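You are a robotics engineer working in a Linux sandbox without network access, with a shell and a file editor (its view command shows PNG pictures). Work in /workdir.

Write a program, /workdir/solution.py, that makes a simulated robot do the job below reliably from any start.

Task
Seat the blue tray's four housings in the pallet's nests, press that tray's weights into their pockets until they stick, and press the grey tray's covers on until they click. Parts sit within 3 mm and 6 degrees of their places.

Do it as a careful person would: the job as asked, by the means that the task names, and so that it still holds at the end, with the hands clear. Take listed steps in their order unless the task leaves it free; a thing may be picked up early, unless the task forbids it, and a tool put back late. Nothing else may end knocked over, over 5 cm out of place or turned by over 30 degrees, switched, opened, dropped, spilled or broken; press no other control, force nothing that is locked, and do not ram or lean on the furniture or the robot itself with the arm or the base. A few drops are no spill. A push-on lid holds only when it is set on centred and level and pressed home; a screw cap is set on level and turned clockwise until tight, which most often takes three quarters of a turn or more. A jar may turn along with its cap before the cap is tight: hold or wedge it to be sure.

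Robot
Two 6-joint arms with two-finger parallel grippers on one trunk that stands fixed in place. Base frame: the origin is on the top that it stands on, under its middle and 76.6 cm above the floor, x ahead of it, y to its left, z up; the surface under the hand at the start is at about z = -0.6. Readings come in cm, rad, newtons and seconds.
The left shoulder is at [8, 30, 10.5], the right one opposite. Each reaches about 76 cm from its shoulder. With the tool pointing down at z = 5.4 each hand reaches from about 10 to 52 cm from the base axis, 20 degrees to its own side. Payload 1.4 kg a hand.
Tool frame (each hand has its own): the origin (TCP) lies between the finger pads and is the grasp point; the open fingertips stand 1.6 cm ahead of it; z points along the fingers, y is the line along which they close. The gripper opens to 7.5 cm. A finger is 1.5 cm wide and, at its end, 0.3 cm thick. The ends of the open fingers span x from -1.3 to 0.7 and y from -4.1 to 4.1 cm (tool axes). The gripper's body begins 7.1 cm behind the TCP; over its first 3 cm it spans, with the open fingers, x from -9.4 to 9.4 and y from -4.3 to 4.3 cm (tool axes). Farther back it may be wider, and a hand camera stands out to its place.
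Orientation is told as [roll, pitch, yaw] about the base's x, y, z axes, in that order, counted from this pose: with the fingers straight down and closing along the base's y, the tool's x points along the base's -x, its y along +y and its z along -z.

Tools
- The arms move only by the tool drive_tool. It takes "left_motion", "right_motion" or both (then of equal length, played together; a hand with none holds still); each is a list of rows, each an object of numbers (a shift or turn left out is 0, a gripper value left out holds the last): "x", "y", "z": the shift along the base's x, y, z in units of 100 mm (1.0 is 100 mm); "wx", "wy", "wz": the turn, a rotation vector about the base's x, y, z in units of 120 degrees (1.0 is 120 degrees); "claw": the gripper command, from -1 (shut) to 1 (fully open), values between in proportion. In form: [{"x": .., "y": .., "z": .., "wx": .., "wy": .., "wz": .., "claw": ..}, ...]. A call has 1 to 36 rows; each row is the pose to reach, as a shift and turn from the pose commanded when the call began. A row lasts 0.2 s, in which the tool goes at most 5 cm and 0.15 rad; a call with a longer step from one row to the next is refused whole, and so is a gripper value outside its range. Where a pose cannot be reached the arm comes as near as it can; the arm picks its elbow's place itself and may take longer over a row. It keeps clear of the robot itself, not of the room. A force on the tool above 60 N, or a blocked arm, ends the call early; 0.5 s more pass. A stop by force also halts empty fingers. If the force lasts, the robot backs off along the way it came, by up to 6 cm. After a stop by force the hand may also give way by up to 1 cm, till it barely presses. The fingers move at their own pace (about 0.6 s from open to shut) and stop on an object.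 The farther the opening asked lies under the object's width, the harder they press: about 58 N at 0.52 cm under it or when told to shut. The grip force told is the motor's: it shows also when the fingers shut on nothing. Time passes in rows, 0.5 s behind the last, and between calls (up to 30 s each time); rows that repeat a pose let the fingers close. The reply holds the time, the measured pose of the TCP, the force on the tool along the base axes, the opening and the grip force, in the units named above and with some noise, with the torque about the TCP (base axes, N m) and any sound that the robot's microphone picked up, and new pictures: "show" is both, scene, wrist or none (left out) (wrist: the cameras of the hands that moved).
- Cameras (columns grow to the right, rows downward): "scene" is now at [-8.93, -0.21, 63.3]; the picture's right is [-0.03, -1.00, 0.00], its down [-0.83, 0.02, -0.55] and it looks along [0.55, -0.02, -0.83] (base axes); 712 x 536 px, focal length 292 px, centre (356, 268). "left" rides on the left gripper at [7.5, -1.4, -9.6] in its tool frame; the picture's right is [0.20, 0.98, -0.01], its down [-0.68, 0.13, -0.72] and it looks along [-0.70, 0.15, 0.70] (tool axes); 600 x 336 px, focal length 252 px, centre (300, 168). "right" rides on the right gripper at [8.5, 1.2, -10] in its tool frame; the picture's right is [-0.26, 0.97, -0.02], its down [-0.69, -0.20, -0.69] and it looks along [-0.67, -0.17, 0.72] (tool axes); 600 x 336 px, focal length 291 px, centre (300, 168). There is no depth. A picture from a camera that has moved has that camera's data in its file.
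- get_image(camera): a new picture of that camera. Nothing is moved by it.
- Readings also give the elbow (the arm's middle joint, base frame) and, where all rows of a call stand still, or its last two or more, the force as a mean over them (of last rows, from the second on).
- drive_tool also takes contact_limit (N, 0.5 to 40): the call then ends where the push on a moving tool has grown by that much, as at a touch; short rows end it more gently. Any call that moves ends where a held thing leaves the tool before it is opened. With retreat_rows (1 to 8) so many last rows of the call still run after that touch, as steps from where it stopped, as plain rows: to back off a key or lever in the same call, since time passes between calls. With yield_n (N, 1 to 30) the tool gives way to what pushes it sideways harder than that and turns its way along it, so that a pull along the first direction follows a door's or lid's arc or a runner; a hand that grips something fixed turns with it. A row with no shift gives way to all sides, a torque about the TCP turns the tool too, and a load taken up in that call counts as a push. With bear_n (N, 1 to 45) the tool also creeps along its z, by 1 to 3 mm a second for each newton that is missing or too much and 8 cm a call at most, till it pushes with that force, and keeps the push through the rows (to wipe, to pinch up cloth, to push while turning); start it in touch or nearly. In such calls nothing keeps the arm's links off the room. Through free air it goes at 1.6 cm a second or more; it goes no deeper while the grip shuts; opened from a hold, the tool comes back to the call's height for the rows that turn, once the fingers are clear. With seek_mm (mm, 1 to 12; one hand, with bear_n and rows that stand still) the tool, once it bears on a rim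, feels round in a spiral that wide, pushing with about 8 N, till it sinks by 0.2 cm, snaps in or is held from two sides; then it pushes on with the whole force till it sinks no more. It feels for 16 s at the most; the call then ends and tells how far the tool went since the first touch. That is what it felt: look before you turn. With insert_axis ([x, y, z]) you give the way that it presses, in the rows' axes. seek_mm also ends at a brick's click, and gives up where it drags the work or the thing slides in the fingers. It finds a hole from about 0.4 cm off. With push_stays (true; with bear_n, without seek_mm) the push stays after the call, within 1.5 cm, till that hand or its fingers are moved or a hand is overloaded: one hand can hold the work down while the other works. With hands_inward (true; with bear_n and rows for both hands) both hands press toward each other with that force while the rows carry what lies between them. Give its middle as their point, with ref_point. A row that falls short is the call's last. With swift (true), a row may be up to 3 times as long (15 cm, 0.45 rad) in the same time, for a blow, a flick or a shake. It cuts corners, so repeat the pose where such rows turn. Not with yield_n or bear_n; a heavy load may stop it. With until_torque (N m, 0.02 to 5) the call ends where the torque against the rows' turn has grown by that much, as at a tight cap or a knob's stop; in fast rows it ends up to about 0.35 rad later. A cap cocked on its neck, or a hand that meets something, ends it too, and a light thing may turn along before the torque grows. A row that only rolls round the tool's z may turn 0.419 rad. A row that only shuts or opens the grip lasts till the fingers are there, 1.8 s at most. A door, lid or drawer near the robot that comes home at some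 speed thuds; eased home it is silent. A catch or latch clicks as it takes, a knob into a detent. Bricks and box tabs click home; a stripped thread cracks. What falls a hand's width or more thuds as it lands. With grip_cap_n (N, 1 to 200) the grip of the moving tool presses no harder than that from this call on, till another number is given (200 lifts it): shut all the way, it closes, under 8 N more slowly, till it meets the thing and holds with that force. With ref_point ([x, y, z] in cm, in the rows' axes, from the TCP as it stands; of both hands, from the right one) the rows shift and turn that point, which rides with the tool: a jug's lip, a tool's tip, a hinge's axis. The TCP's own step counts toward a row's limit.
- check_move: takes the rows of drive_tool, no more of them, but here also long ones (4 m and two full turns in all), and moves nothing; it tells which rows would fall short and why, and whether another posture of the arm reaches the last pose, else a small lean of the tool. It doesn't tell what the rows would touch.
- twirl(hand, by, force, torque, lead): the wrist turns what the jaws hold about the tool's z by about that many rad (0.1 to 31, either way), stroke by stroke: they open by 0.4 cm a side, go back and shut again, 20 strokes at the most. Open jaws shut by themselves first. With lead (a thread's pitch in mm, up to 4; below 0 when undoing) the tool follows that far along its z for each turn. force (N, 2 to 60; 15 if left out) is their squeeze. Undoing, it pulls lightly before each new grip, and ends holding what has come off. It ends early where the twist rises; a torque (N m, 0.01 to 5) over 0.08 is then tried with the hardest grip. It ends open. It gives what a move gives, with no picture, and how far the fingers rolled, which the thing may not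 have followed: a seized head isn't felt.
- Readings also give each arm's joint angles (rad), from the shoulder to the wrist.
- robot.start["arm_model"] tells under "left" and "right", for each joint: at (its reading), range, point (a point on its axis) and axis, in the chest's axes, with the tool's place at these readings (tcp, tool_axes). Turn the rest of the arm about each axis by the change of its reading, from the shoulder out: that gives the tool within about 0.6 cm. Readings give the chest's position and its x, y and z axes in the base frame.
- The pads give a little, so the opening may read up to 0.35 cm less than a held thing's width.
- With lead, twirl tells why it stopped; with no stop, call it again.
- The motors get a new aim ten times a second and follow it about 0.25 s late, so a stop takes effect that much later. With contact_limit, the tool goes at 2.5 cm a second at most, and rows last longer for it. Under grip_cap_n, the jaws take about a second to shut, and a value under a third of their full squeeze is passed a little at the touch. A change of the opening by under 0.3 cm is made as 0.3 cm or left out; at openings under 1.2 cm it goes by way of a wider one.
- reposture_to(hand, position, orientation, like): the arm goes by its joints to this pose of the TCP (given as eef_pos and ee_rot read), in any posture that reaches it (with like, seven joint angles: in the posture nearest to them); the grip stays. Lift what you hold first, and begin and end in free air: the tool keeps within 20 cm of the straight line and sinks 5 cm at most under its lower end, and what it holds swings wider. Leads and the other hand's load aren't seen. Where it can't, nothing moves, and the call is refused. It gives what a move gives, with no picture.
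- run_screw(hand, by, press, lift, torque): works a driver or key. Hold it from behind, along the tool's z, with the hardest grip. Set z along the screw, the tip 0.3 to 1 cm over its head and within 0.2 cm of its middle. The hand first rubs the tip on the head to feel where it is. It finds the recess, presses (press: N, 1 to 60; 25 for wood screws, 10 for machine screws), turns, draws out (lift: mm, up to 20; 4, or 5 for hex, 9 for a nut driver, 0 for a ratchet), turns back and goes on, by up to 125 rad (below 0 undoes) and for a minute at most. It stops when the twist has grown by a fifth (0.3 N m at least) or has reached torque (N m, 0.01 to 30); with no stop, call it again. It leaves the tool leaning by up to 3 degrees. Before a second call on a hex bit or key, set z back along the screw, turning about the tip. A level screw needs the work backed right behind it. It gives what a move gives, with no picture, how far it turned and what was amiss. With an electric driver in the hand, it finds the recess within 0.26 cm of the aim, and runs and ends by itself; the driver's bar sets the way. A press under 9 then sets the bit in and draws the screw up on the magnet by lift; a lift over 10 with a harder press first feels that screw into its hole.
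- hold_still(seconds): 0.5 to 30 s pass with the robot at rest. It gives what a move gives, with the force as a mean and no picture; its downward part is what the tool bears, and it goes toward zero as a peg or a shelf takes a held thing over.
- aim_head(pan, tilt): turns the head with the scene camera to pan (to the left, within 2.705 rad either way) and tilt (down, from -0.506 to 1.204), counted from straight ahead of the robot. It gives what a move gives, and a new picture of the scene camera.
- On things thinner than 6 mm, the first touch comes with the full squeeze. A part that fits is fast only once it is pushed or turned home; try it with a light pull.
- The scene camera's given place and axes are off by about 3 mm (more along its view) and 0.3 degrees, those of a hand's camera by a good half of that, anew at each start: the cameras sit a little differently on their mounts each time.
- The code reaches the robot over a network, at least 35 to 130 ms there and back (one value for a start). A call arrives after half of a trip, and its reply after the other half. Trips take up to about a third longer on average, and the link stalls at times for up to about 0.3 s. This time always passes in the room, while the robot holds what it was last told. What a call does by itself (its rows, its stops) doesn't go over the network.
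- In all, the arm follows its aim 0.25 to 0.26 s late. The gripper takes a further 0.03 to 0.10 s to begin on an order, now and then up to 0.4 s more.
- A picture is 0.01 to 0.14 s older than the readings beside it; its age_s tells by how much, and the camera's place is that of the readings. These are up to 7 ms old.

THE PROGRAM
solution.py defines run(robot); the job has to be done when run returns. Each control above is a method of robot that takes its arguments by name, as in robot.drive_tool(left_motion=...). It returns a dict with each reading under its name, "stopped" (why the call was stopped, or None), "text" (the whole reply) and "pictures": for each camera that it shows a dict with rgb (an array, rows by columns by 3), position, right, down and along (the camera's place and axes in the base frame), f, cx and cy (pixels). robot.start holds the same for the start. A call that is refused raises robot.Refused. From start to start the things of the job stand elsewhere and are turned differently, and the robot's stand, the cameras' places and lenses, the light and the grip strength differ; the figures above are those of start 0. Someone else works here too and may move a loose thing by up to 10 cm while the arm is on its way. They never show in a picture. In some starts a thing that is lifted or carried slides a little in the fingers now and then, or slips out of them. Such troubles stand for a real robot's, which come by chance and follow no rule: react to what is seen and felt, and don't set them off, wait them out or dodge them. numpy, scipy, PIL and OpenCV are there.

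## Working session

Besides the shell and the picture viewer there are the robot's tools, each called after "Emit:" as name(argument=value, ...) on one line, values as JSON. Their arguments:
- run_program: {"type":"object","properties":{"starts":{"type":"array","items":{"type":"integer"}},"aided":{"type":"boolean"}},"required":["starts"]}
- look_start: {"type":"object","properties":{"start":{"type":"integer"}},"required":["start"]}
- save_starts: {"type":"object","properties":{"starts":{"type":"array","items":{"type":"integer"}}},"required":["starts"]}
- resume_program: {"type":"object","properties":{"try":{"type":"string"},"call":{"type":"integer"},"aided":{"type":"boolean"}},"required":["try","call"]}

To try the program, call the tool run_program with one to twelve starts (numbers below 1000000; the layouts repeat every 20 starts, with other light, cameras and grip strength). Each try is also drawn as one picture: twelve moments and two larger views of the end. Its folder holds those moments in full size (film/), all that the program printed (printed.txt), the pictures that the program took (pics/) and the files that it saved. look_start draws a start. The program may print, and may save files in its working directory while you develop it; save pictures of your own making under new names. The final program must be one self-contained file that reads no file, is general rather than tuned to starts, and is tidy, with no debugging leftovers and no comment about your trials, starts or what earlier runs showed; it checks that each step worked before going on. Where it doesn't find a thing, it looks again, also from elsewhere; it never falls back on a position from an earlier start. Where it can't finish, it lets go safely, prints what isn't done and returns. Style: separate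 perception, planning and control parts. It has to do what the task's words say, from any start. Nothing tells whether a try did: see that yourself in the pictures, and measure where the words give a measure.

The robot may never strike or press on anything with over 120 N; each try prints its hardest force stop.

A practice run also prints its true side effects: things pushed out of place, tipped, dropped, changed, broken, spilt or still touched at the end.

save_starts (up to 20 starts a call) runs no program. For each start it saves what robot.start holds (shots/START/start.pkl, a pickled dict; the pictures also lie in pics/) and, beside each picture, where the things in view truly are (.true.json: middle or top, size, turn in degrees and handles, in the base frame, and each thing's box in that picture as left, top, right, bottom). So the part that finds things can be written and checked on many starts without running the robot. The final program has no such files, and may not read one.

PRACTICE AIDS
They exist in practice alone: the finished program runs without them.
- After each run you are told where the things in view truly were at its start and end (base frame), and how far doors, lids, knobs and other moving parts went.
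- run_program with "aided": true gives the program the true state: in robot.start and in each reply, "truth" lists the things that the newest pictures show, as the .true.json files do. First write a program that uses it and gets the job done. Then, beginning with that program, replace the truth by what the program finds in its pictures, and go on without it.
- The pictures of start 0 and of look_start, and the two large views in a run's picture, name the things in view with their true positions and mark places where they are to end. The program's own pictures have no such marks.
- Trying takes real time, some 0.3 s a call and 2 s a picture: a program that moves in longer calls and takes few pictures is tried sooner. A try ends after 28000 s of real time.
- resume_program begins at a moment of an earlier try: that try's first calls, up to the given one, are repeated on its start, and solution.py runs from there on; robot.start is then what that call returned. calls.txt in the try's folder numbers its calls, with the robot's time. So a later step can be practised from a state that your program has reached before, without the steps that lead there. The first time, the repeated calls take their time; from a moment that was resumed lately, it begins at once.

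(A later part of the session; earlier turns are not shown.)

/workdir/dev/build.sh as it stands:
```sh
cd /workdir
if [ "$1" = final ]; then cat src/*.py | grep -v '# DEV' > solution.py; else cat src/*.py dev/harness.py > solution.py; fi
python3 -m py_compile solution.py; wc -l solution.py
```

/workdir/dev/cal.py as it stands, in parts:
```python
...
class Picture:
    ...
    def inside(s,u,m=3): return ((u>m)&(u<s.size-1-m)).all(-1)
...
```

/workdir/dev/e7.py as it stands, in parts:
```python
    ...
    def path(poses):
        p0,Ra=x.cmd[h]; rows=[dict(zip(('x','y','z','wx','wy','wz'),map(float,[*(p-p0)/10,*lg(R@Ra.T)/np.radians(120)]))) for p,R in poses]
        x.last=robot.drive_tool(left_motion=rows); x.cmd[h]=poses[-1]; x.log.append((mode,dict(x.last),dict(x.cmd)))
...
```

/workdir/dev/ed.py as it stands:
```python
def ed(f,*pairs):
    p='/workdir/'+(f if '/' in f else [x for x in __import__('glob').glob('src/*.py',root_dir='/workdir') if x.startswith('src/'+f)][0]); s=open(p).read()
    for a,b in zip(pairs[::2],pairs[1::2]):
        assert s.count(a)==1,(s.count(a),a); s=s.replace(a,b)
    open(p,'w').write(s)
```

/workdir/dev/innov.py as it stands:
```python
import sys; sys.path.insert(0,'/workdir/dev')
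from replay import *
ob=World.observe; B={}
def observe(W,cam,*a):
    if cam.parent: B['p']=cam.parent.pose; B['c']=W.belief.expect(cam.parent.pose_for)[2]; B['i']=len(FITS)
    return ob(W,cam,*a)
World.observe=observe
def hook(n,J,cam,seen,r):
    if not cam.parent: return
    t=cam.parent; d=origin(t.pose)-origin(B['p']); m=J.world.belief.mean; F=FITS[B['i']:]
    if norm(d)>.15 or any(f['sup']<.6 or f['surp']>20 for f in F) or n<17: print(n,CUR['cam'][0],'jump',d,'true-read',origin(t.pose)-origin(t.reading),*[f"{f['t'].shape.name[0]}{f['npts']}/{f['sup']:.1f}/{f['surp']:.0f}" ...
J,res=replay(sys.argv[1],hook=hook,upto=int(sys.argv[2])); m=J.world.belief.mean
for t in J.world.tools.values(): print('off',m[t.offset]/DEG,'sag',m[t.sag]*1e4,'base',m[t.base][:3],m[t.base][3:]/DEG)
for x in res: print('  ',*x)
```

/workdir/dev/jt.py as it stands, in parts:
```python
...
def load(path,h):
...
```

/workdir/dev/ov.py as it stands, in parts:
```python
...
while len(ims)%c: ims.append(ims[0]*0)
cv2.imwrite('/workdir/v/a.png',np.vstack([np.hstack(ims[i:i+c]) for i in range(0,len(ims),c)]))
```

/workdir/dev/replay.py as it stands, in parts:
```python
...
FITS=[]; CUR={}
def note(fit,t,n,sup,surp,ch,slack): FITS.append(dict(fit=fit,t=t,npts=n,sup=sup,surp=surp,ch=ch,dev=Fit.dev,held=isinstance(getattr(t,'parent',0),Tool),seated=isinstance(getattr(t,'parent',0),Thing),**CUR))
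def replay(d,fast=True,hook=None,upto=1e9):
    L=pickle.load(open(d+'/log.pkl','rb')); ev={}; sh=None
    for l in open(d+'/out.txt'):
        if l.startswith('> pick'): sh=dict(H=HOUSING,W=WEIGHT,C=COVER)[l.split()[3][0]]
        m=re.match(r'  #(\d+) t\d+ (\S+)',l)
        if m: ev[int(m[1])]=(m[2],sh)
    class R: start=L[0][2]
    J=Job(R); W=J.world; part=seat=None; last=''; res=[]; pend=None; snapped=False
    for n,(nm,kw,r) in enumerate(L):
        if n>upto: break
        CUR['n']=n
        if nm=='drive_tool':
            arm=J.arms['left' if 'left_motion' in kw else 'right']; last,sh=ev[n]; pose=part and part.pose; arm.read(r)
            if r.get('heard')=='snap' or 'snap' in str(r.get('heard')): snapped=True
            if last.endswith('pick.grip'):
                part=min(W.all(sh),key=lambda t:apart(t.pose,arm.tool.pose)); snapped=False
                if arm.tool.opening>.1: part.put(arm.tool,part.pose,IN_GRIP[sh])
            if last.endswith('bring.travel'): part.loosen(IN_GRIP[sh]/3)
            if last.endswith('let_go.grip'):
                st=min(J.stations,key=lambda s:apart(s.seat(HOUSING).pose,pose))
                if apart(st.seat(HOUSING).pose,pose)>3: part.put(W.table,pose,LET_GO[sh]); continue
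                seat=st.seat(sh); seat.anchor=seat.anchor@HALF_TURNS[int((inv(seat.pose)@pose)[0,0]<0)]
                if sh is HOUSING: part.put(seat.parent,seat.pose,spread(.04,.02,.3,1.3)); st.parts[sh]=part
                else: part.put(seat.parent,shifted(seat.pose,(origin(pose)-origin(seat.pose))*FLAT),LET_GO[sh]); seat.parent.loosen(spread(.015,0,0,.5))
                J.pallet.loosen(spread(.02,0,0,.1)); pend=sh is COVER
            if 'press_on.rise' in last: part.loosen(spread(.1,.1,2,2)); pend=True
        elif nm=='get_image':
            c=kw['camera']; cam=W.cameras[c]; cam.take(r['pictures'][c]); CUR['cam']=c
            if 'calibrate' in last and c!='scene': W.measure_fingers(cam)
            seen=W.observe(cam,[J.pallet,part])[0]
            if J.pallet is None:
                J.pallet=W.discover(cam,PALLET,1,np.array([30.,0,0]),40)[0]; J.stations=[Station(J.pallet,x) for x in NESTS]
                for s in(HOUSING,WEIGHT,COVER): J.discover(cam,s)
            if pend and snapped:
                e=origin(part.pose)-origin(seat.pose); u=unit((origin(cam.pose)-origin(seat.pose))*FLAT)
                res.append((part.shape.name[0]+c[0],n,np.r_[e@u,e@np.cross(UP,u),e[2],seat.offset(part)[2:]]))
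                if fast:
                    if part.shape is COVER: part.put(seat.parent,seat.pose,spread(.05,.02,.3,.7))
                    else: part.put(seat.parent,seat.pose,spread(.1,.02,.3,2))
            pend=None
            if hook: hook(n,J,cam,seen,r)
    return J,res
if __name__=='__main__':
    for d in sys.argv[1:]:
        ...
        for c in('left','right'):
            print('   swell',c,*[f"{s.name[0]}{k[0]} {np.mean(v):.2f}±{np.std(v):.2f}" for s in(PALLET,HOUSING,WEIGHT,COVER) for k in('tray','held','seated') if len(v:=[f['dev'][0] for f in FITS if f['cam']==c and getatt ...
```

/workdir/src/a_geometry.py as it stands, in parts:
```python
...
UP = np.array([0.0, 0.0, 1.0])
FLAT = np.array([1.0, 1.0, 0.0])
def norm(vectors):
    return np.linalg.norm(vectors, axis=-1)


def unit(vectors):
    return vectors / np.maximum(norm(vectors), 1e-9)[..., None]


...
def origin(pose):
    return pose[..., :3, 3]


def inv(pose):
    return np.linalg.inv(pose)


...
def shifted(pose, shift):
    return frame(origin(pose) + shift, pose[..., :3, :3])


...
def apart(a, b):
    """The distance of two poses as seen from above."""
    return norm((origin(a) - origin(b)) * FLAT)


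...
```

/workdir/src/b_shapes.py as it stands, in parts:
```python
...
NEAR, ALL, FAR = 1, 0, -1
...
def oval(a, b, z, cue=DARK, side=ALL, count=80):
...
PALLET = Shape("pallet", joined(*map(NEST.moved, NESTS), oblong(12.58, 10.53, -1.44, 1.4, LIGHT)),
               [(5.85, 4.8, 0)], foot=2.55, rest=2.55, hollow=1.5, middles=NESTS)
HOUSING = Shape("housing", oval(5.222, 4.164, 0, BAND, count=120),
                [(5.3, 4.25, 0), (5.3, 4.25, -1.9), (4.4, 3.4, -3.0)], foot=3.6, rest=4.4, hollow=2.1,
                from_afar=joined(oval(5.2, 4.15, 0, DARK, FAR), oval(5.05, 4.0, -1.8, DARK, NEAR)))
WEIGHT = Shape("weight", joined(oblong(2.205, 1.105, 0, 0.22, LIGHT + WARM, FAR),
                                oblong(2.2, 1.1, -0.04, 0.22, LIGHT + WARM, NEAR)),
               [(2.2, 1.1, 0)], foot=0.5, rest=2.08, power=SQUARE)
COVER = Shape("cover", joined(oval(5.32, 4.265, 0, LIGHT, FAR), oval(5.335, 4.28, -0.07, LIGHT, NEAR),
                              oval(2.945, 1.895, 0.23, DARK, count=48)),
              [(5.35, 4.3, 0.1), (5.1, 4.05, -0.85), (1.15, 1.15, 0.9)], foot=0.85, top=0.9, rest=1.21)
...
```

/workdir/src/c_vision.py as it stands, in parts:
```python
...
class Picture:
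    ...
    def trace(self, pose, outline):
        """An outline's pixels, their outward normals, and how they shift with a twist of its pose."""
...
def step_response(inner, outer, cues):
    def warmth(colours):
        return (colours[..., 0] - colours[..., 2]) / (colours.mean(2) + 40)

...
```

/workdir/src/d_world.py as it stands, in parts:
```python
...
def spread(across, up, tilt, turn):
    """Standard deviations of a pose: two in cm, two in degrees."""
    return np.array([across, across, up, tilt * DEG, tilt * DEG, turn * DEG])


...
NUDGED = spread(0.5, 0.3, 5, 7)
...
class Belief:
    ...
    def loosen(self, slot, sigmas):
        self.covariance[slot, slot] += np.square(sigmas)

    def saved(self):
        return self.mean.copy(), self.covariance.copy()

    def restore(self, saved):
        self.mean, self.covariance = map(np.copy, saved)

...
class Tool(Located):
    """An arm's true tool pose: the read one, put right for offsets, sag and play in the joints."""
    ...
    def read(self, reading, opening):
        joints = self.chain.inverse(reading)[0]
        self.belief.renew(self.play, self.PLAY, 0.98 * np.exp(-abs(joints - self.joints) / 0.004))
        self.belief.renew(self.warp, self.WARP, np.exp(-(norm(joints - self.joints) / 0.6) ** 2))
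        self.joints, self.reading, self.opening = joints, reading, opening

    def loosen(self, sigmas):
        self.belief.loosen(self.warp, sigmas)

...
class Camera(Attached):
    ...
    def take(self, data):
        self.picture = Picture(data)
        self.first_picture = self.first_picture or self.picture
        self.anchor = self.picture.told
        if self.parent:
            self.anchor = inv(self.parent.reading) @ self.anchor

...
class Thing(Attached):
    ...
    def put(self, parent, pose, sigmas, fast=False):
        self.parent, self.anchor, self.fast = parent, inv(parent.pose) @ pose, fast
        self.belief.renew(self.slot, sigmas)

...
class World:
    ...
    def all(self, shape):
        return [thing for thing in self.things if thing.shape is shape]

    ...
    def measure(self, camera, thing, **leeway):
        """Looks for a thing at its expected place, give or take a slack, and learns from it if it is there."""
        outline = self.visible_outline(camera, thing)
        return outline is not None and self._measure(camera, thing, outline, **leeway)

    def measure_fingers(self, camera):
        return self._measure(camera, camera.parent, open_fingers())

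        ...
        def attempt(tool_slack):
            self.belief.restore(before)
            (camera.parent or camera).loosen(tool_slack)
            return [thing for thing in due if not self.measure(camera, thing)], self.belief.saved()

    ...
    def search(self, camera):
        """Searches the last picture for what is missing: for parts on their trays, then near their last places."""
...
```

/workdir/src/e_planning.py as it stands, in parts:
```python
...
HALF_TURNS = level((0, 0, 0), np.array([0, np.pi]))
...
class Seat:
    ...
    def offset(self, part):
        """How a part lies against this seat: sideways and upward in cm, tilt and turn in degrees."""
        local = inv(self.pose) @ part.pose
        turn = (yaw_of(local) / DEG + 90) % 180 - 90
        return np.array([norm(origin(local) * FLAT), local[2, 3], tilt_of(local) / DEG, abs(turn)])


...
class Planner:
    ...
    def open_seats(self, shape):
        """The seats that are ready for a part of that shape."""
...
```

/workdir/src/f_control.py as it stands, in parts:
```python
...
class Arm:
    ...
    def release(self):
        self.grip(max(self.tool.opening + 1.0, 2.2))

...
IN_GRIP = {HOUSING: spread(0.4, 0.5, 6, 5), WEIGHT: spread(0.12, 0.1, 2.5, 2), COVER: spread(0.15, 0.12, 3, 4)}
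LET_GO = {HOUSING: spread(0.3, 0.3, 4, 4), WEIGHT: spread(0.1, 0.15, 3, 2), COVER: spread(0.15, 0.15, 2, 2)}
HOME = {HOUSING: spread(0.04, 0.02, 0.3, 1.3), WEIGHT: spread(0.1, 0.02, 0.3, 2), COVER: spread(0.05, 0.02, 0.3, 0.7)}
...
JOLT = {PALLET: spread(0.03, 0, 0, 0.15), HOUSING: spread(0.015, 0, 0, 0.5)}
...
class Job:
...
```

```bash
cd /workdir && export OMP_NUM_THREADS=1 && python3 - <<'E'
s=open('dev/replay.py').read()
a,b=s.index('def replay('),s.index("if __name__")
s=s[:a]+'''def replay(d,fast=True,hook=None,upto=1e9):
    L=pickle.load(open(d+'/log.pkl','rb')); ev={}; sh=None
    for l in open(d+'/out.txt'):
        if l.startswith('> transfer'): sh=dict(H=HOUSING,W=WEIGHT,C=COVER)[l.split()[3][0]]
        m=re.match(r'  #(\\d+) t\\d+ (\\S+)',l)
        if m: ev[int(m[1])]=(m[2],sh)
    class R: start=L[0][2]
    J=Job(R); W=J.world; part=seat=None; last=''; res=[]; pend=None; snapped=False
    for n,(nm,kw,r) in enumerate(L):
        if n>upto: break
        CUR['n']=n
        if nm=='drive_tool':
            arm=J.arms['left' if 'left_motion' in kw else 'right']; last,sh=ev[n]; pose=part and part.pose; arm.read(r)
            if 'snap' in str(r.get('heard')): snapped=True
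            if last.endswith('pick.grip') and list(kw.values())[0][0]['claw']==-1:
                part=min(W.all(sh),key=lambda t:apart(t.pose,arm.tool.pose)); snapped=False
                if arm.tool.opening>.1: part.put(arm.tool,part.pose,IN_GRIP[sh])
            if last.endswith('bring.travel'): part.loosen(IN_GRIP[sh]/3)
            if last.endswith(('let_go.grip','let_go.release.grip')):
                seat=min(J.planner.open_seats(sh),key=lambda s:apart(s.pose,pose))
                if apart(seat.pose,pose)>3: part.put(W.table,pose,LET_GO[sh]); continue
                seat.anchor=seat.anchor@HALF_TURNS[int((inv(seat.pose)@pose)[0,0]<0)]
                if sh is HOUSING: part.put(seat.parent,seat.pose,HOME[sh],True)
                else: part.put(seat.parent,shifted(seat.pose,(origin(pose)-origin(seat.pose))*FLAT),LET_GO[sh]); seat.parent.loosen(JOLT[HOUSING])
                W.pallet.loosen(JOLT[PALLET]); pend=sh is COVER
            if 'press_on.rise' in last or 'press_in.rise' in last: part.loosen(spread(.1,.1,2,2)); pend=True
        elif nm=='get_image':
            c=kw['camera']; cam=W.cameras[c]; cam.take(r['pictures'][c]); CUR['cam']=c
            if 'calibrate' in last and c!='scene': W.measure_fingers(cam)
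            seen=W.observe(cam,{part:NUDGED})[0]
            if W.missing and c=='scene': W.search(cam)
            if pend and snapped:
                e=origin(part.pose)-origin(seat.pose); u=unit((origin(cam.pose)-origin(seat.pose))*FLAT)
                res.append((part.shape.name[0]+c[0],n,np.r_[e@u,e@np.cross(UP,u),e[2],seat.offset(part)[2:]]))
                if fast: part.put(seat.parent,seat.pose,HOME[part.shape],True)
                if hook: hook(n,J,cam,seen,r,part)
            elif hook: hook(n,J,cam,seen,r)
            pend=None
    return J,res
'''+s[b:]
open('dev/replay.py','w').write(s)
E
sed -i 's/def hook(n,J,cam,seen,r):/def hook(n,J,cam,seen,r,part=None):/' dev/innov.py
cat > dev/wcal.py <<'E'
import sys; sys.path.insert(0,'/workdir/dev')
from replay import *
tiles=[]
def hook(n,J,cam,seen,r,part=None):
    if part is None or part.shape is not WEIGHT: return
    W=J.world; b=W.belief.saved(); W.measure(cam,part); f=FITS[-1]; sw,o,res,w=f['dev']; P=f['fit'].pose
    px,nr,sl=cam.picture.trace(P,o); out=np.cross(o.tangents,UP); k=((nr[:,None]@sl)[:,0,:3]*out).sum(1); cm=(res+sw)/k
    t=[]
    for lab,m in(('end',abs(out[:,0])>.5),('side',abs(out[:,1])>.5)):
        for s_,l in((FAR,'far'),(NEAR,'near')):
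            q=m&(o.sides==s_); t.append(f'{lab}-{l} {np.median(cm[q]):5.2f}' if q.any() else ' '*len(f'{lab}-{l} 00000'))
    print(n,'swell %.2f'%sw,*t,'px/cm %.0f'%k.mean())
    c=px.mean(0); K=4; M=np.array([[K,0,200-K*c[0]],[0,K,150-K*c[1]]]); im=cv2.warpAffine(np.asarray(r['pictures'][CUR['cam']]['rgb'],np.uint8),M,(400,300),flags=cv2.INTER_CUBIC); im=(255*(im/255)**.7).astype(np.uint8)
    for u in px: cv2.circle(im,tuple(np.round(M@[*u,1]).astype(int).tolist()),1,(255,0,0),-1)
    tiles.append(im); W.belief.restore(b)
for d in sys.argv[1:]: print(d); replay(d,hook=hook,upto=296)
t=tiles[::max(1,len(tiles)//6)][:6]; cv2.imwrite('/workdir/v/a.png',np.vstack([np.hstack(t[:3]),np.hstack(t[3:])])[...,::-1])
E
python3 dev/wcal.py runs/015_start{0,7,10,14}
```

```text
runs/015_start0Traceback (most recent call last):
  File "/workdir/dev/wcal.py", line 16, in <module>
    for d in sys.argv[1:]: print(d); replay(d,hook=hook,upto=296)
                                     ~~~~~~^^^^^^^^^^^^^^^^^^^^^^
  File "/workdir/dev/replay.py", line 37, in replay
    seen=W.observe(cam,{part:NUDGED})[0]
         ~~~~~~~~~^^^^^^^^^^^^^^^^^^^
  File "<string>", line 790, in observe
  File "<string>", line 781, in attempt
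AttributeError: 'Camera' object has no attribute 'loosen'
```

View /workdir/v/a.png

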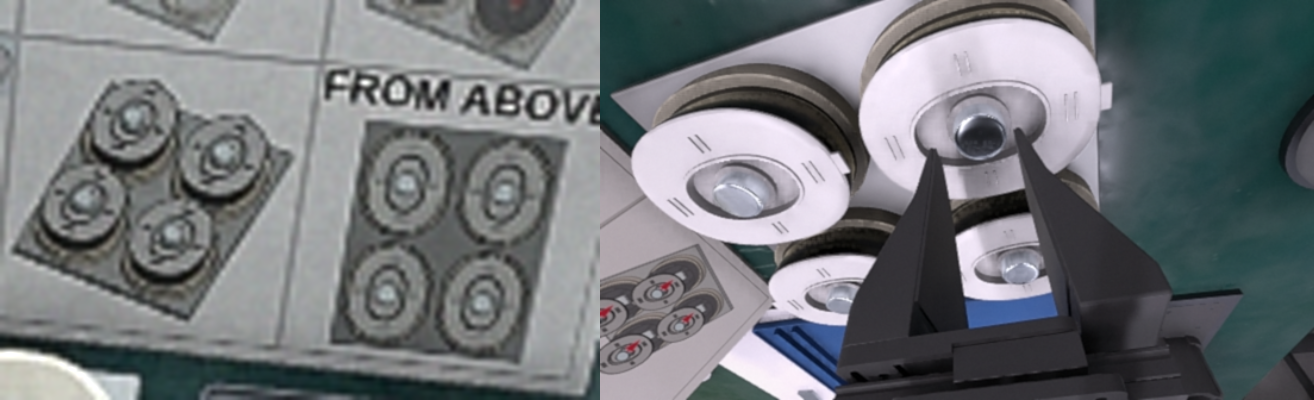

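```bash
cd /workdir && export OMP_NUM_THREADS=1 && python3 - <<'E'
import sys; sys.path.insert(0,'dev')
from ed import ed
ed('d','''        def attempt(tool_slack):
            self.belief.restore(before)
            (camera.parent or camera).loosen(tool_slack)
            return''','''        def attempt():
            return''','attempt(np.zeros(6))','attempt()',
'''            missed, after = min((missed, after), attempt(5 * Tool.WARP), key''','''            self.belief.restore(before)
            camera.parent.loosen(5 * Tool.WARP)
            missed, after = min((missed, after), attempt(), key''')
E
python3 dev/wcal.py runs/015_start{0,7,10,14}
```

```text
runs/015_start0
129 swell 0.25 end-far  0.00 end-near  0.01 side-far  0.02                 px/cm 17
212 swell 0.48 end-far  0.05 end-near  0.03 side-far  0.04                 px/cm 17
243 swell 0.33 end-far  0.05 end-near  0.02 side-far  0.02                 px/cm 17
295 swell 0.29 end-far  0.01 end-near  0.01 side-far  0.02                 px/cm 17
runs/015_start7
128 swell 0.07 end-far -0.00 end-near  0.00 side-far  0.01 side-near -0.01 px/cm 17
189 swell 0.04 end-far -0.02 end-near -0.00 side-far  0.00 side-near  0.00 px/cm 17
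220 swell -0.05 end-far -0.01 end-near -0.00 side-far -0.00 side-near -0.00 px/cm 18
258 swell 0.06 end-far -0.00 end-near  0.00 side-far  0.00 side-near  0.00 px/cm 18
runs/015_start10
140 swell 0.01 end-far  0.00 end-near -0.00 side-far -0.00                 px/cm 19
169 swell -0.14 end-far -0.02 end-near -0.01 side-far -0.01 side-near -0.01 px/cm 20
201 swell -0.07 end-far -0.01 end-near -0.00 side-far -0.00                 px/cm 19
253 swell -0.04 end-far -0.02 end-near -0.01 side-far -0.00 side-near  0.00 px/cm 17
runs/015_start14
143 swell 0.31 end-far  0.02 end-near  0.02 side-far  0.03                 px/cm 15
195 swell 0.23 end-far  0.01 end-near  0.01 side-far  0.02                 px/cm 16
231 swell 0.24 end-far  0.03 end-near  0.01 side-far  0.02                 px/cm 15
276 swell 0.36 end-far  0.04 end-near  0.02 side-far  0.03                 px/cm 16
```

View /workdir/v/a.png

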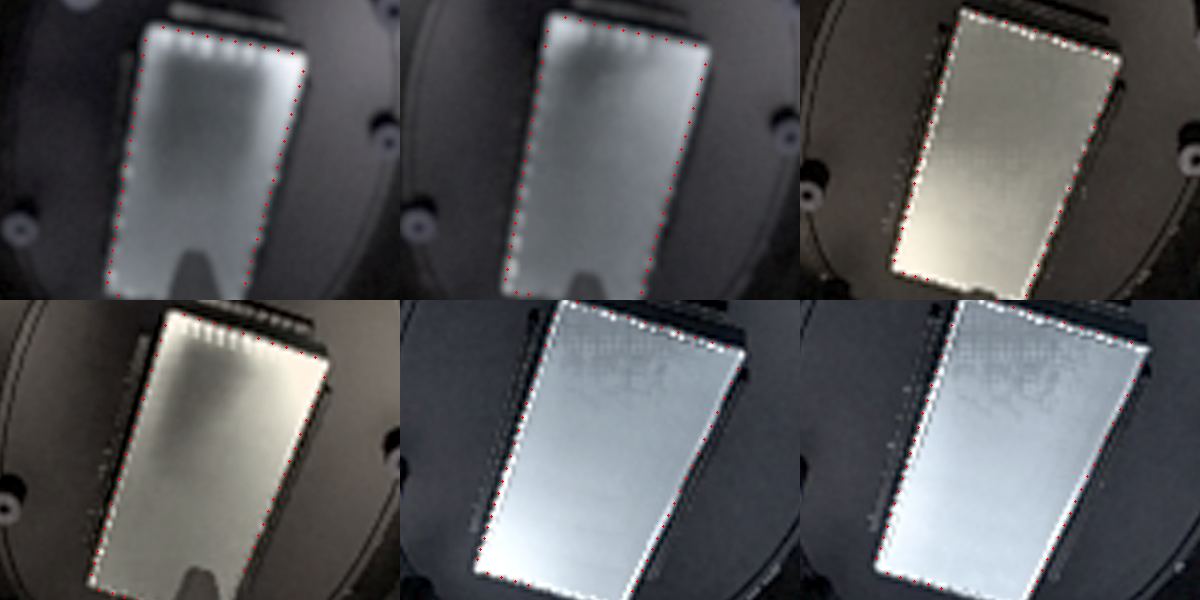

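```bash
cd /workdir && export OMP_NUM_THREADS=1 && cat > dev/bias.py <<'E'
import sys; sys.path.insert(0,'/workdir/dev')
from replay import *
A={}
for d in sys.argv[1:]:
    FITS.clear(); J,res=replay(d,upto=302 if d.endswith(('015_start10','015_start14')) else 1e9); t=[]
    for k in('wl','cr'):
        v=np.array([x[2] for x in res if x[0]==k]); A.setdefault(k,[]).extend(v)
        if len(v): t+=[k,v.mean(0)[:4]]
    print(d[-9:],*t,'sw',*[f"{s.name[0]}{k[0]} {np.mean(v):.2f}" for s,c in((PALLET,'left'),(HOUSING,'left'),(WEIGHT,'left'),(COVER,'right')) for k in('tray','seated') if len(v:=[f['dev'][0] for f in FITS if f['cam']==c and getattr(f['t'],'shape',0) is s and f['sup']>.7 and (f[k] if k!='tray' else not f['held'] and not f['seated'])])>1],'miss',sum(f['sup']<.6 or f['surp']>30 for f in FITS))
print('rms',*[np.sqrt((np.array(v)**2).mean(0)) for v in A.values()])
E
for g in 0 1.2; do SUB="* cues[:, None, :4])|* cues[:, None, :4]) * ((light + outer.mean(2) + 20) / (light.max(1) + light.min(1) + 20)[:, None]).clip(0) ** $g" python3 dev/bias.py runs/015_start{0,7,10,14} > /tmp/b$g.txt 2>&1 & done; wait; cat /tmp/b0.txt /tmp/b1.2.txt
```

```text
15_start0 wl [0.08 0.02 0.18 0.96] cr [ 0.07 -0.02  0.02  0.24] sw pt -0.01 ht 0.05 hs 0.06 wt 0.31 ws 0.27 ct -0.12 cs -0.08 miss 4
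15_start7 wl [0.05 0.02 0.11 0.53] cr [ 0.02 -0.04  0.03  0.27] sw pt -0.04 ht 0.06 hs 0.07 wt 0.05 ws -0.07 ct 0.10 cs 0.04 miss 2
5_start10 wl [0.03 0.02 0.06 0.36] cr [0.03 0.   0.03 0.33] sw pt -0.01 ht 0.02 hs 0.10 wt 0.01 ws -0.15 ct 0.04 miss 1
5_start14 wl [0.1  0.03 0.23 0.77] cr [-0.04  0.03  0.01  0.53] sw pt -0.02 ht 0.03 hs 0.08 wt 0.15 ws 0.08 ct -0.05 miss 4
rms [0.08 0.02 0.17 0.76 1.06] [0.05 0.06 0.04 0.32 1.18]
15_start0 wl [-0.01  0.03  0.04  0.76] cr [ 0.07 -0.   -0.01  0.2 ] sw pt -0.05 ht 0.08 hs 0.09 wt 0.10 ws -0.04 ct 0.18 cs 0.19 miss 4
15_start7 wl [-0.    0.02  0.02  0.56] cr [ 0.01 -0.03 -0.    0.24] sw pt -0.07 ht 0.07 hs 0.09 wt -0.08 ws -0.26 ct 0.28 cs 0.28 miss 3
5_start10 wl [-0.02  0.02 -0.02  0.63] cr [ 0.01 -0.01 -0.01  0.43] sw pt -0.05 ht 0.04 hs 0.10 wt -0.11 ws -0.29 ct 0.23 miss 0
5_start14 wl [0.04 0.02 0.09 0.51] cr [-0.01  0.08 -0.    0.81] sw pt -0.04 ht 0.03 hs 0.09 wt -0.04 ws -0.19 ct 0.11 miss 4
rms [0.04 0.02 0.06 0.69 1.05] [0.05 0.08 0.03 0.38 1.2 ]
```

```bash
cd /workdir && export OMP_NUM_THREADS=1 && python3 - <<'E'
import sys; sys.path.insert(0,'dev')
from ed import ed
ed('c','''def step_response(inner, outer, cues):
''','''def step_response(inner, outer, cues):
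    """Steps of shade and hue, weighted as in linear light, so that blur doesn't make bright things look larger."""
''','''    light = inner.mean(2)
    lighter = (outer.mean(2) - light) / ((light.max(1) + light.min(1))[:, None] / 2 + 40)
    warmer = warmth(outer) - warmth(inner)
    return norm(np.maximum(np.stack([lighter, -lighter, warmer, -warmer], 2), 0) * cues[:, None, :4])
''','''    inside, outside = inner.mean(2), outer.mean(2)
    middle = (inside.max(1) + inside.min(1))[:, None] / 2
    lighter, warmer = (outside - inside) / (middle + 40), warmth(outer) - warmth(inner)
    steps = norm(np.maximum(np.stack([lighter, -lighter, warmer, -warmer], 2), 0) * cues[:, None, :4])
    return steps * (np.maximum((inside + outside) / 2 + 10, 0) / (abs(middle) + 10)) ** 1.2
''')
ed('b','oval(2.945, 1.895, 0.23','oval(2.96, 1.91, 0.23')
E
sh dev/build.sh
```

```text
1635 solution.py
```

Emit:
run_program(starts=[2,3,4,6,8,14], aided=true)

```text
start 2: the program ran to its end; ended at 960 s after 558 calls; force stops 0; side effects: none; picture: runs/016_start2/film.png
truly, at the start (base frame, cm): nest pallet middle [29.4, 3.7, 1.2], turned -93.0 degrees; speaker housing middle [25.1, 25.2, 2.5], turned 176.0 degrees; speaker housing middle [27.9, 36.0, 2.5], turned -102.0 degrees; speaker housing middle [38.7, 24.4, 2.5], turned -5.0 degrees; speaker housing middle [40.2, 35.8, 2.5], turned 87.0 degrees; ballast weight middle [47.9, 21.9, 1.8], turned 173.0 degrees; housing cover middle [34.1, -15.2, 1.2], turned 93.0 degrees; ballast weight middle [48.5, 26.8, 1.8], turned 4.0 degrees; housing cover middle [34.0, -26.2, 1.2], turned 170.0 degrees; ballast weight middle [48.7, 32.3, 1.8], turned -174.0 degrees; housing cover middle [22.9, -14.6, 1.2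], turned -115.0 degrees; ballast weight middle [48.7, 36.9, 1.8], turned -176.0 degrees; housing cover middle [21.4, -25.6, 1.2], turned -160.0 degrees; housing tray middle [35.5, 30.2, 0.9], turned 87.0 degrees; work board middle [41.2, 40.2, 0.1], turned -93.0 degrees; steel weight middle [36.6, -44.4, 1.9], turned -128.0 degrees
truly, at the end (base frame, cm): nest pallet middle [29.4, 3.7, 1.2], turned -93.0 degrees; speaker housing middle [22.9, -1.2, 2.9], turned 177.0 degrees; speaker housing middle [23.4, 9.2, 2.9], turned 176.0 degrees; speaker housing middle [34.3, -1.1, 3.6], turned -26.0 degrees; speaker housing middle [35.9, 8.6, 2.9], turned -3.0 degrees; ballast weight middle [22.9, -1.2, 3.0], turned 177.0 degrees; housing cover middle [34.1, -15.2, 1.2], turned 93.0 degrees; ballast weight middle [43.3, 11.4, 1.0], turned -17.0 degrees; housing cover middle [34.0, -26.2, 1.2], turned 170.0 degrees; ballast weight middle [23.4, 9.2, 3.0], turned 177.0 degrees; housing cover middle [22.9, -14.6, 1.2], turned -115.0 degrees; ballast weight middle [35.7, -2.8, 3.5], turned 177.0 degrees; housing cover middle [21.4, -25.6, 1.2], turned -160.0 degrees; steel weight middle [23.0, -54.1, 2.4], turned 81.0 degrees; steel weight middle [19.9, -49.2, 1.5], turned -68.0 degrees; steel weight middle [22.9, -54.5, 1.9], turned 131.0 degrees
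truly, parts that move: kitchen scale tare button slides from 0 (shut) to 2 (open) mm: -0 at the start, -0 to -0 on the way, -0 at the end
Setback: the seat for a housing isn't where it was.
Setback: a weight slipped out of the fingers.
Setback: a weight isn't where it was seen.
Setback: a weight isn't where it was seen.
Setback: a weight isn't where it was seen.
Setback: a weight isn't where it was seen.
Setback: the fingers missed a weight.
Setback: a weight isn't where it was seen.
Setback: the seat for a weight isn't where it was.
Setback: the left arm didn't arrive (out of reach).
Setback: the left arm didn't arrive (out of reach).
Setback: the left arm didn't arrive (out of reach).
Setback: the left arm didn't arrive (out of reach).
Setback: the left arm didn't arrive (out of reach).
Setback: the left arm didn't arrive (out of reach).
Setback: the left arm didn't arrive (out of reach).
Setback: the left arm didn't arrive (out of reach).
Setback: the left arm didn't arrive (out of reach).
Setback: the left arm didn't arrive (out of reach).
Setback: the left arm didn't arrive (out of reach).
Setback: the left arm didn't arrive (out of reach).
Setback: the seat for a weight isn't where it was.
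Setback: the seat for a weight isn't where it was.
Setback: the seat for a weight isn't where it was.
Setback: the fingers missed a weight.
Setback: the left arm didn't arrive (out of reach).
Setback: the left arm didn't arrive (out of reach).
Setback: the left arm didn't arrive (out of reach).
Setback: the left arm didn't arrive (out of reach).
Setback: the left arm didn't arrive (out of reach).
Setback: the left arm didn't arrive (out of reach).
Setback: the left arm didn't arrive (out of reach).
Setback: the left arm didn't arrive (out of reach).
Setback: the left arm didn't arrive (out of reach).
Setback: the left arm didn't arrive (out of reach).
Setback: the left arm didn't arrive (out of reach).
Setback: the left arm didn't arrive (out of reach).
Not done: 2 weight(s), 4 cover(s)
real 1295 cpu 74

start 3: the program ran to its end; ended at 24 s after 5 calls; force stops 0; side effects: none; picture: runs/016_start3/film.png
truly, at the start (base frame, cm): nest pallet middle [27.9, -22.9, 1.0], turned -94.0 degrees; speaker housing middle [24.7, 1.2, 2.3], turned -67.0 degrees; speaker housing middle [24.5, 12.1, 2.3], turned -6.0 degrees; speaker housing middle [37.7, -3.3, 2.3], turned 145.0 degrees; speaker housing middle [39.1, 8.2, 2.3], turned -166.0 degrees; ballast weight middle [46.9, -5.9, 1.6], turned 170.0 degrees; housing cover middle [32.8, -41.8, 1.0], turned -82.0 degrees; ballast weight middle [47.9, -0.5, 1.6], turned -3.0 degrees; housing cover middle [31.8, -53.0, 1.0], turned 178.0 degrees; ballast weight middle [48.5, 5.3, 1.6], turned 171.0 degrees; housing cover middle [18.7, -40.0, 1.0], turned 13.0 degrees; ballast weight middle [48.5, 9.8, 1.6], turned 165.0 degrees; housing cover middle [19.4, -50.8, 1.0], turned -5.0 degrees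; leaflet middle [51.7, -34.3, 13.0], turned -96.0 degrees; mobile phone middle [39.3, 20.0, 0.6], turned -95.0 degrees; work board middle [41.1, 13.3, -0.1], turned -96.0 degrees
truly, at the end (base frame, cm): nest pallet middle [27.9, -22.9, 1.0], turned -94.0 degrees; speaker housing middle [24.7, 1.2, 2.3], turned -67.0 degrees; speaker housing middle [24.5, 12.1, 2.3], turned -6.0 degrees; speaker housing middle [37.7, -3.3, 2.3], turned 145.0 degrees; speaker housing middle [39.1, 8.2, 2.3], turned -166.0 degrees; ballast weight middle [46.9, -5.9, 1.6], turned 170.0 degrees; housing cover middle [32.8, -41.8, 1.0], turned -82.0 degrees; ballast weight middle [47.9, -0.5, 1.6], turned -3.0 degrees; housing cover middle [31.8, -53.0, 1.0], turned 178.0 degrees; ballast weight middle [48.5, 5.3, 1.6], turned 171.0 degrees; housing cover middle [18.7, -40.0, 1.0], turned 13.0 degrees; ballast weight middle [48.5, 9.8, 1.6], turned 165.0 degrees; housing cover middle [19.4, -50.8, 1.0], turned -5.0 degrees; cover tray middle [25.5, -46.7, 0.2], turned -96.0 degrees; steel weight middle [25.8, -66.4, 1.3], turned -11.0 degrees; steel weight middle [17.1, -68.4, 1.3], turned 37.0 degrees
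Giving up: the left arm didn't arrive (out of reach).
Not done: 4 housing(s), 4 weight(s), 4 cover(s)
real 28 cpu 5

start 4: the program ran to its end; ended at 546 s after 400 calls; force stops 0; side effects: none; picture: runs/016_start4/film.png
truly, at the start (base frame, cm): nest pallet middle [30.8, -7.8, 0.4], turned -91.0 degrees; speaker housing middle [26.4, 12.7, 1.7], turned 82.0 degrees; speaker housing middle [26.7, 24.4, 1.7], turned -24.0 degrees; speaker housing middle [38.6, 13.1, 1.7], turned 99.0 degrees; speaker housing middle [38.6, 24.7, 1.7], turned -165.0 degrees; ballast weight middle [48.2, 12.0, 1.0], turned 19.0 degrees; housing cover middle [38.1, -25.3, 0.4], turned -4.0 degrees; ballast weight middle [48.9, 16.7, 1.0], turned 3.0 degrees; housing cover middle [37.0, -37.0, 0.4], turned -175.0 degrees; ballast weight middle [48.0, 21.8, 1.0], turned 3.0 degrees; housing cover middle [24.3, -26.5, 0.4], turned 176.0 degrees; ballast weight middle [48.2, 27.7, 1.0], turned -7.0 degrees; housing cover middle [23.1, -37.0, 0.4], turned 171.0 degrees; work board middle [39.7, 29.9, -0.7], turned -90.0 degrees; mobile phone middle [37.2, 36.3, 0.0], turned -89.0 degrees; housing tray middle [35.3, 19.0, 0.1], turned 92.0 degrees
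truly, at the end (base frame, cm): nest pallet middle [30.8, -7.8, 0.4], turned -91.0 degrees; speaker housing middle [36.8, -13.2, 2.2], turned -2.0 degrees; speaker housing middle [24.7, -2.4, 2.2], turned -2.0 degrees; speaker housing middle [24.4, -12.8, 2.2], turned 179.0 degrees; speaker housing middle [37.1, -2.8, 2.2], turned 178.0 degrees; ballast weight middle [24.4, -12.8, 2.2], turned -1.0 degrees; housing cover middle [37.3, -2.8, 4.3], turned -2.0 degrees; housing cover middle [36.6, -13.2, 4.3], turned 178.0 degrees; ballast weight middle [36.8, -13.2, 2.2], turned -1.0 degrees; housing cover middle [24.5, -2.4, 4.3], turned 176.0 degrees; ballast weight middle [24.7, -2.4, 2.2], turned -4.0 degrees; housing cover middle [24.2, -12.8, 4.3], turned 179.0 degrees; steel weight middle [23.9, -53.8, 0.7], turned 43.0 degrees; steel weight middle [25.1, -54.7, 1.1], turned 30.0 degrees; steel weight middle [23.8, -57.1, 0.5], turned 1.0 degrees; steel weight middle [28.5, -56.6, 1.8], turned -61.0 degrees
truly, parts that move: kitchen scale tare button slides from 0 (shut) to 2 (open) mm: -0 at the start, -0 to -0 on the way, -0 at the end
Setback: the fingers missed a weight.
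All housings are seated, with their weights stuck and their covers clicked on.
real 780 cpu 55

start 6: the program ran to its end; ended at 671 s after 488 calls; force stops 0; side effects: none; picture: runs/016_start6/film.png
truly, at the start (base frame, cm): nest pallet middle [32.3, -2.8, 0.4], turned -90.0 degrees; speaker housing middle [31.1, 18.0, 1.8], turned 158.0 degrees; speaker housing middle [27.9, 30.9, 1.8], turned -8.0 degrees; speaker housing middle [43.4, 18.7, 1.8], turned -30.0 degrees; speaker housing middle [41.5, 30.1, 1.8], turned -48.0 degrees; ballast weight middle [52.2, 15.4, 1.0], turned -175.0 degrees; housing cover middle [39.6, -22.0, 0.5], turned -61.0 degrees; ballast weight middle [51.8, 20.8, 1.0], turned -178.0 degrees; housing cover middle [40.1, -33.0, 0.5], turned -162.0 degrees; ballast weight middle [52.6, 25.2, 1.0], turned 168.0 degrees; housing cover middle [26.1, -21.1, 0.5], turned 174.0 degrees; ballast weight middle [52.4, 30.4, 1.0], turned -158.0 degrees; housing cover middle [27.2, -33.1, 0.5], turned 141.0 degrees; housing tray middle [39.2, 23.5, 0.2], turned 88.0 degrees; work board middle [44.7, 33.6, -0.6], turned -92.0 degrees; cover tray middle [32.6, -27.3, -0.4], turned -92.0 degrees
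truly, at the end (base frame, cm): nest pallet middle [32.3, -2.8, 0.4], turned -90.0 degrees; speaker housing middle [26.2, -8.0, 2.2], turned -180.0 degrees; speaker housing middle [26.1, 2.3, 2.2], turned 0.0 degrees; speaker housing middle [38.5, -8.0, 2.2], turned 0.0 degrees; speaker housing middle [38.5, 2.5, 2.2], turned 0.0 degrees; ballast weight middle [38.5, -8.0, 2.2], turned 180.0 degrees; housing cover middle [38.7, -8.0, 4.3], turned -1.0 degrees; housing cover middle [38.7, 2.5, 4.3], turned -1.0 degrees; ballast weight middle [38.5, 2.5, 2.2], turned 179.0 degrees; housing cover middle [25.9, 2.3, 4.3], turned 179.0 degrees; housing cover middle [26.0, -8.0, 4.3], turned 180.0 degrees; steel weight middle [25.5, -49.4, 0.7], turned 40.0 degrees; steel weight middle [25.2, -52.7, 0.5], turned -1.0 degrees; steel weight middle [26.6, -50.4, 1.1], turned 28.0 degrees; steel weight middle [25.0, -56.2, 0.7], turned -67.0 degrees; steel weight middle [29.9, -52.4, 1.8], turned -63.0 degrees
truly, parts that move: kitchen scale tare button slides from 0 (shut) to 2 (open) mm: -0 at the start, -0 to -0 on the way, -0 at the end
Setback: the seat for a housing isn't where it was.
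Setback: the seat for a housing isn't where it was.
Setback: the seat for a housing isn't where it was.
Setback: the seat for a housing isn't where it was.
Setback: the seat for a housing isn't where it was.
Setback: a housing slipped out of the fingers.
All housings are seated, with their weights stuck and their covers clicked on.
real 1022 cpu 81

start 8: the program ran to its end; ended at 847 s after 652 calls; force stops 1, the hardest at 60 N; side effects: none; picture: runs/016_start8/film.png
truly, at the start (base frame, cm): nest pallet middle [33.9, 7.4, 1.3], turned -93.0 degrees; speaker housing middle [29.0, 30.2, 2.6], turned -11.0 degrees; speaker housing middle [29.3, 40.0, 2.6], turned -1.0 degrees; speaker housing middle [43.2, 26.8, 2.6], turned 148.0 degrees; speaker housing middle [42.2, 38.3, 2.6], turned 167.0 degrees; ballast weight middle [51.8, 25.1, 1.8], turned 167.0 degrees; housing cover middle [40.1, -11.8, 1.3], turned -77.0 degrees; ballast weight middle [51.8, 30.1, 1.8], turned 8.0 degrees; housing cover middle [38.6, -22.9, 1.3], turned -4.0 degrees; ballast weight middle [52.3, 35.0, 1.8], turned 179.0 degrees; housing cover middle [25.7, -10.8, 1.3], turned 12.0 degrees; ballast weight middle [53.4, 40.4, 1.8], turned -35.0 degrees; housing cover middle [26.2, -21.4, 1.3], turned 138.0 degrees; housing tray middle [39.5, 33.2, 1.0], turned 87.0 degrees; steel weight middle [33.4, -37.1, 1.6], turned -9.0 degrees; steel weight middle [40.8, -41.5, 2.0], turned -128.0 degrees
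truly, at the end (base frame, cm): nest pallet middle [33.9, 7.4, 1.3], turned -93.0 degrees; speaker housing middle [27.5, 2.5, 3.0], turned -3.0 degrees; speaker housing middle [28.1, 12.9, 3.0], turned -3.0 degrees; speaker housing middle [39.9, 1.8, 3.0], turned 178.0 degrees; speaker housing middle [40.3, 12.3, 3.0], turned 177.0 degrees; ballast weight middle [27.7, 2.6, 3.2], turned 177.0 degrees; housing cover middle [40.1, 1.8, 5.1], turned -2.0 degrees; ballast weight middle [39.9, 1.8, 3.0], turned -2.0 degrees; housing cover middle [27.9, 12.9, 5.1], turned 177.0 degrees; housing cover middle [40.5, 12.3, 5.1], turned -5.0 degrees; housing cover middle [26.2, -21.4, 1.3], turned 138.0 degrees; steel weight middle [26.1, -53.7, 2.1], turned -49.0 degrees; steel weight middle [27.4, -51.3, 2.4], turned 81.0 degrees; steel weight middle [25.7, -51.1, 1.3], turned 11.0 degrees; steel weight middle [26.4, -54.7, 1.6], turned -155.0 degrees; steel weight middle [27.2, -51.6, 1.9], turned 131.0 degrees
Setback: the fingers missed a weight.
Setback: the fingers missed a weight.
Setback: the fingers missed a weight.
Setback: the fingers missed a weight.
Setback: the fingers missed a weight.
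Setback: the fingers missed a weight.
Setback: the fingers missed a weight.
Setback: the fingers missed a weight.
Setback: the fingers missed a weight.
Not done: 1 weight(s), 1 cover(s)
real 1261 cpu 80

start 14: the program ran to its end; ended at 364 s after 260 calls; force stops 0; side effects: none; picture: runs/016_start14/film.png
truly, at the start (base frame, cm): nest pallet middle [33.1, 4.2, 1.1], turned -96.0 degrees; speaker housing middle [30.8, 27.5, 2.4], turned -7.0 degrees; speaker housing middle [29.9, 38.3, 2.4], turned 77.0 degrees; speaker housing middle [43.0, 25.7, 2.4], turned 168.0 degrees; speaker housing middle [43.9, 38.1, 2.4], turned 20.0 degrees; ballast weight middle [53.1, 21.6, 1.6], turned 152.0 degrees; housing cover middle [39.2, -14.0, 1.1], turned 157.0 degrees; ballast weight middle [53.4, 27.6, 1.6], turned 173.0 degrees; housing cover middle [37.1, -25.3, 1.1], turned -130.0 degrees; ballast weight middle [54.0, 32.3, 1.6], turned 163.0 degrees; housing cover middle [21.5, -12.4, 1.2], turned -6.0 degrees; ballast weight middle [54.8, 37.7, 1.6], turned 174.0 degrees; housing cover middle [25.9, -22.6, 1.1], turned 84.0 degrees; housing tray middle [41.1, 31.2, 0.8], turned 84.0 degrees; steel weight middle [30.9, -38.7, 1.4], turned -12.0 degrees; work board middle [47.3, 40.8, 0.0], turned -96.0 degrees
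truly, at the end (base frame, cm): nest pallet middle [33.1, 4.2, 1.1], turned -96.0 degrees; speaker housing middle [26.4, -0.4, 2.8], turned -5.0 degrees; speaker housing middle [27.5, 10.0, 2.8], turned -5.0 degrees; speaker housing middle [38.7, -1.6, 2.8], turned 172.0 degrees; speaker housing middle [39.8, 8.7, 2.8], turned -6.0 degrees; ballast weight middle [54.6, 22.1, 2.8], turned -18.0 degrees; housing cover middle [39.2, -14.0, 1.1], turned 157.0 degrees; ballast weight middle [53.1, 27.6, 1.6], turned 173.0 degrees; housing cover middle [37.1, -25.3, 1.1], turned -130.0 degrees; ballast weight middle [53.7, 32.3, 1.6], turned 162.0 degrees; housing cover middle [21.5, -12.4, 1.2], turned -6.0 degrees; ballast weight middle [54.5, 37.8, 1.6], turned 174.0 degrees; housing cover middle [25.9, -22.6, 1.1], turned 84.0 degrees; steel weight middle [24.1, -52.4, 2.2], turned 78.0 degrees; steel weight middle [22.7, -54.8, 1.9], turned -52.0 degrees; steel weight middle [24.0, -52.8, 1.7], turned 128.0 degrees
truly, parts that move: kitchen scale tare button slides from 0 (shut) to 2 (open) mm: -0 at the start, -0 to -0 on the way, -0 at the end
Setback: a housing slipped out of the fingers.
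Setback: the fingers missed a weight.
Setback: the left arm didn't arrive (out of reach).
Setback: the left arm didn't arrive (out of reach).
Setback: the left arm didn't arrive (out of reach).
Setback: the left arm didn't arrive (out of reach).
Setback: the left arm didn't arrive (out of reach).
Setback: the left arm didn't arrive (out of reach).
Setback: the left arm didn't arrive (out of reach).
Setback: the left arm didn't arrive (out of reach).
Setback: the left arm didn't arrive (out of reach).
Setback: the left arm didn't arrive (out of reach).
Setback: the left arm didn't arrive (out of reach).
Setback: the left arm didn't arrive (out of reach).
Setback: the left arm didn't arrive (out of reach).
Setback: the left arm didn't arrive (out of reach).
Setback: the left arm didn't arrive (out of reach).
Setback: the left arm didn't arrive (out of reach).
Setback: the left arm didn't arrive (out of reach).
Setback: the left arm didn't arrive (out of reach).
Setback: the left arm didn't arrive (out of reach).
Setback: the left arm didn't arrive (out of reach).
Setback: the left arm didn't arrive (out of reach).
Setback: the left arm didn't arrive (out of reach).
Setback: the left arm didn't arrive (out of reach).
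Setback: the left arm didn't arrive (out of reach).
Setback: the left arm didn't arrive (out of reach).
Setback: the left arm didn't arrive (out of reach).
Setback: the left arm didn't arrive (out of reach).
Setback: the left arm didn't arrive (out of reach).
Setback: the left arm didn't arrive (out of reach).
Setback: the left arm didn't arrive (out of reach).
Setback: the left arm didn't arrive (out of reach).
Setback: the left arm didn't arrive (out of reach).
Setback: the left arm didn't arrive (out of reach).
Setback: the left arm didn't arrive (out of reach).
Setback: the left arm didn't arrive (out of reach).
Setback: the left arm didn't arrive (out of reach).
Setback: the left arm didn't arrive (out of reach).
Setback: the left arm didn't arrive (out of reach).
Not done: 4 weight(s), 4 cover(s)
real 463 cpu 33
```

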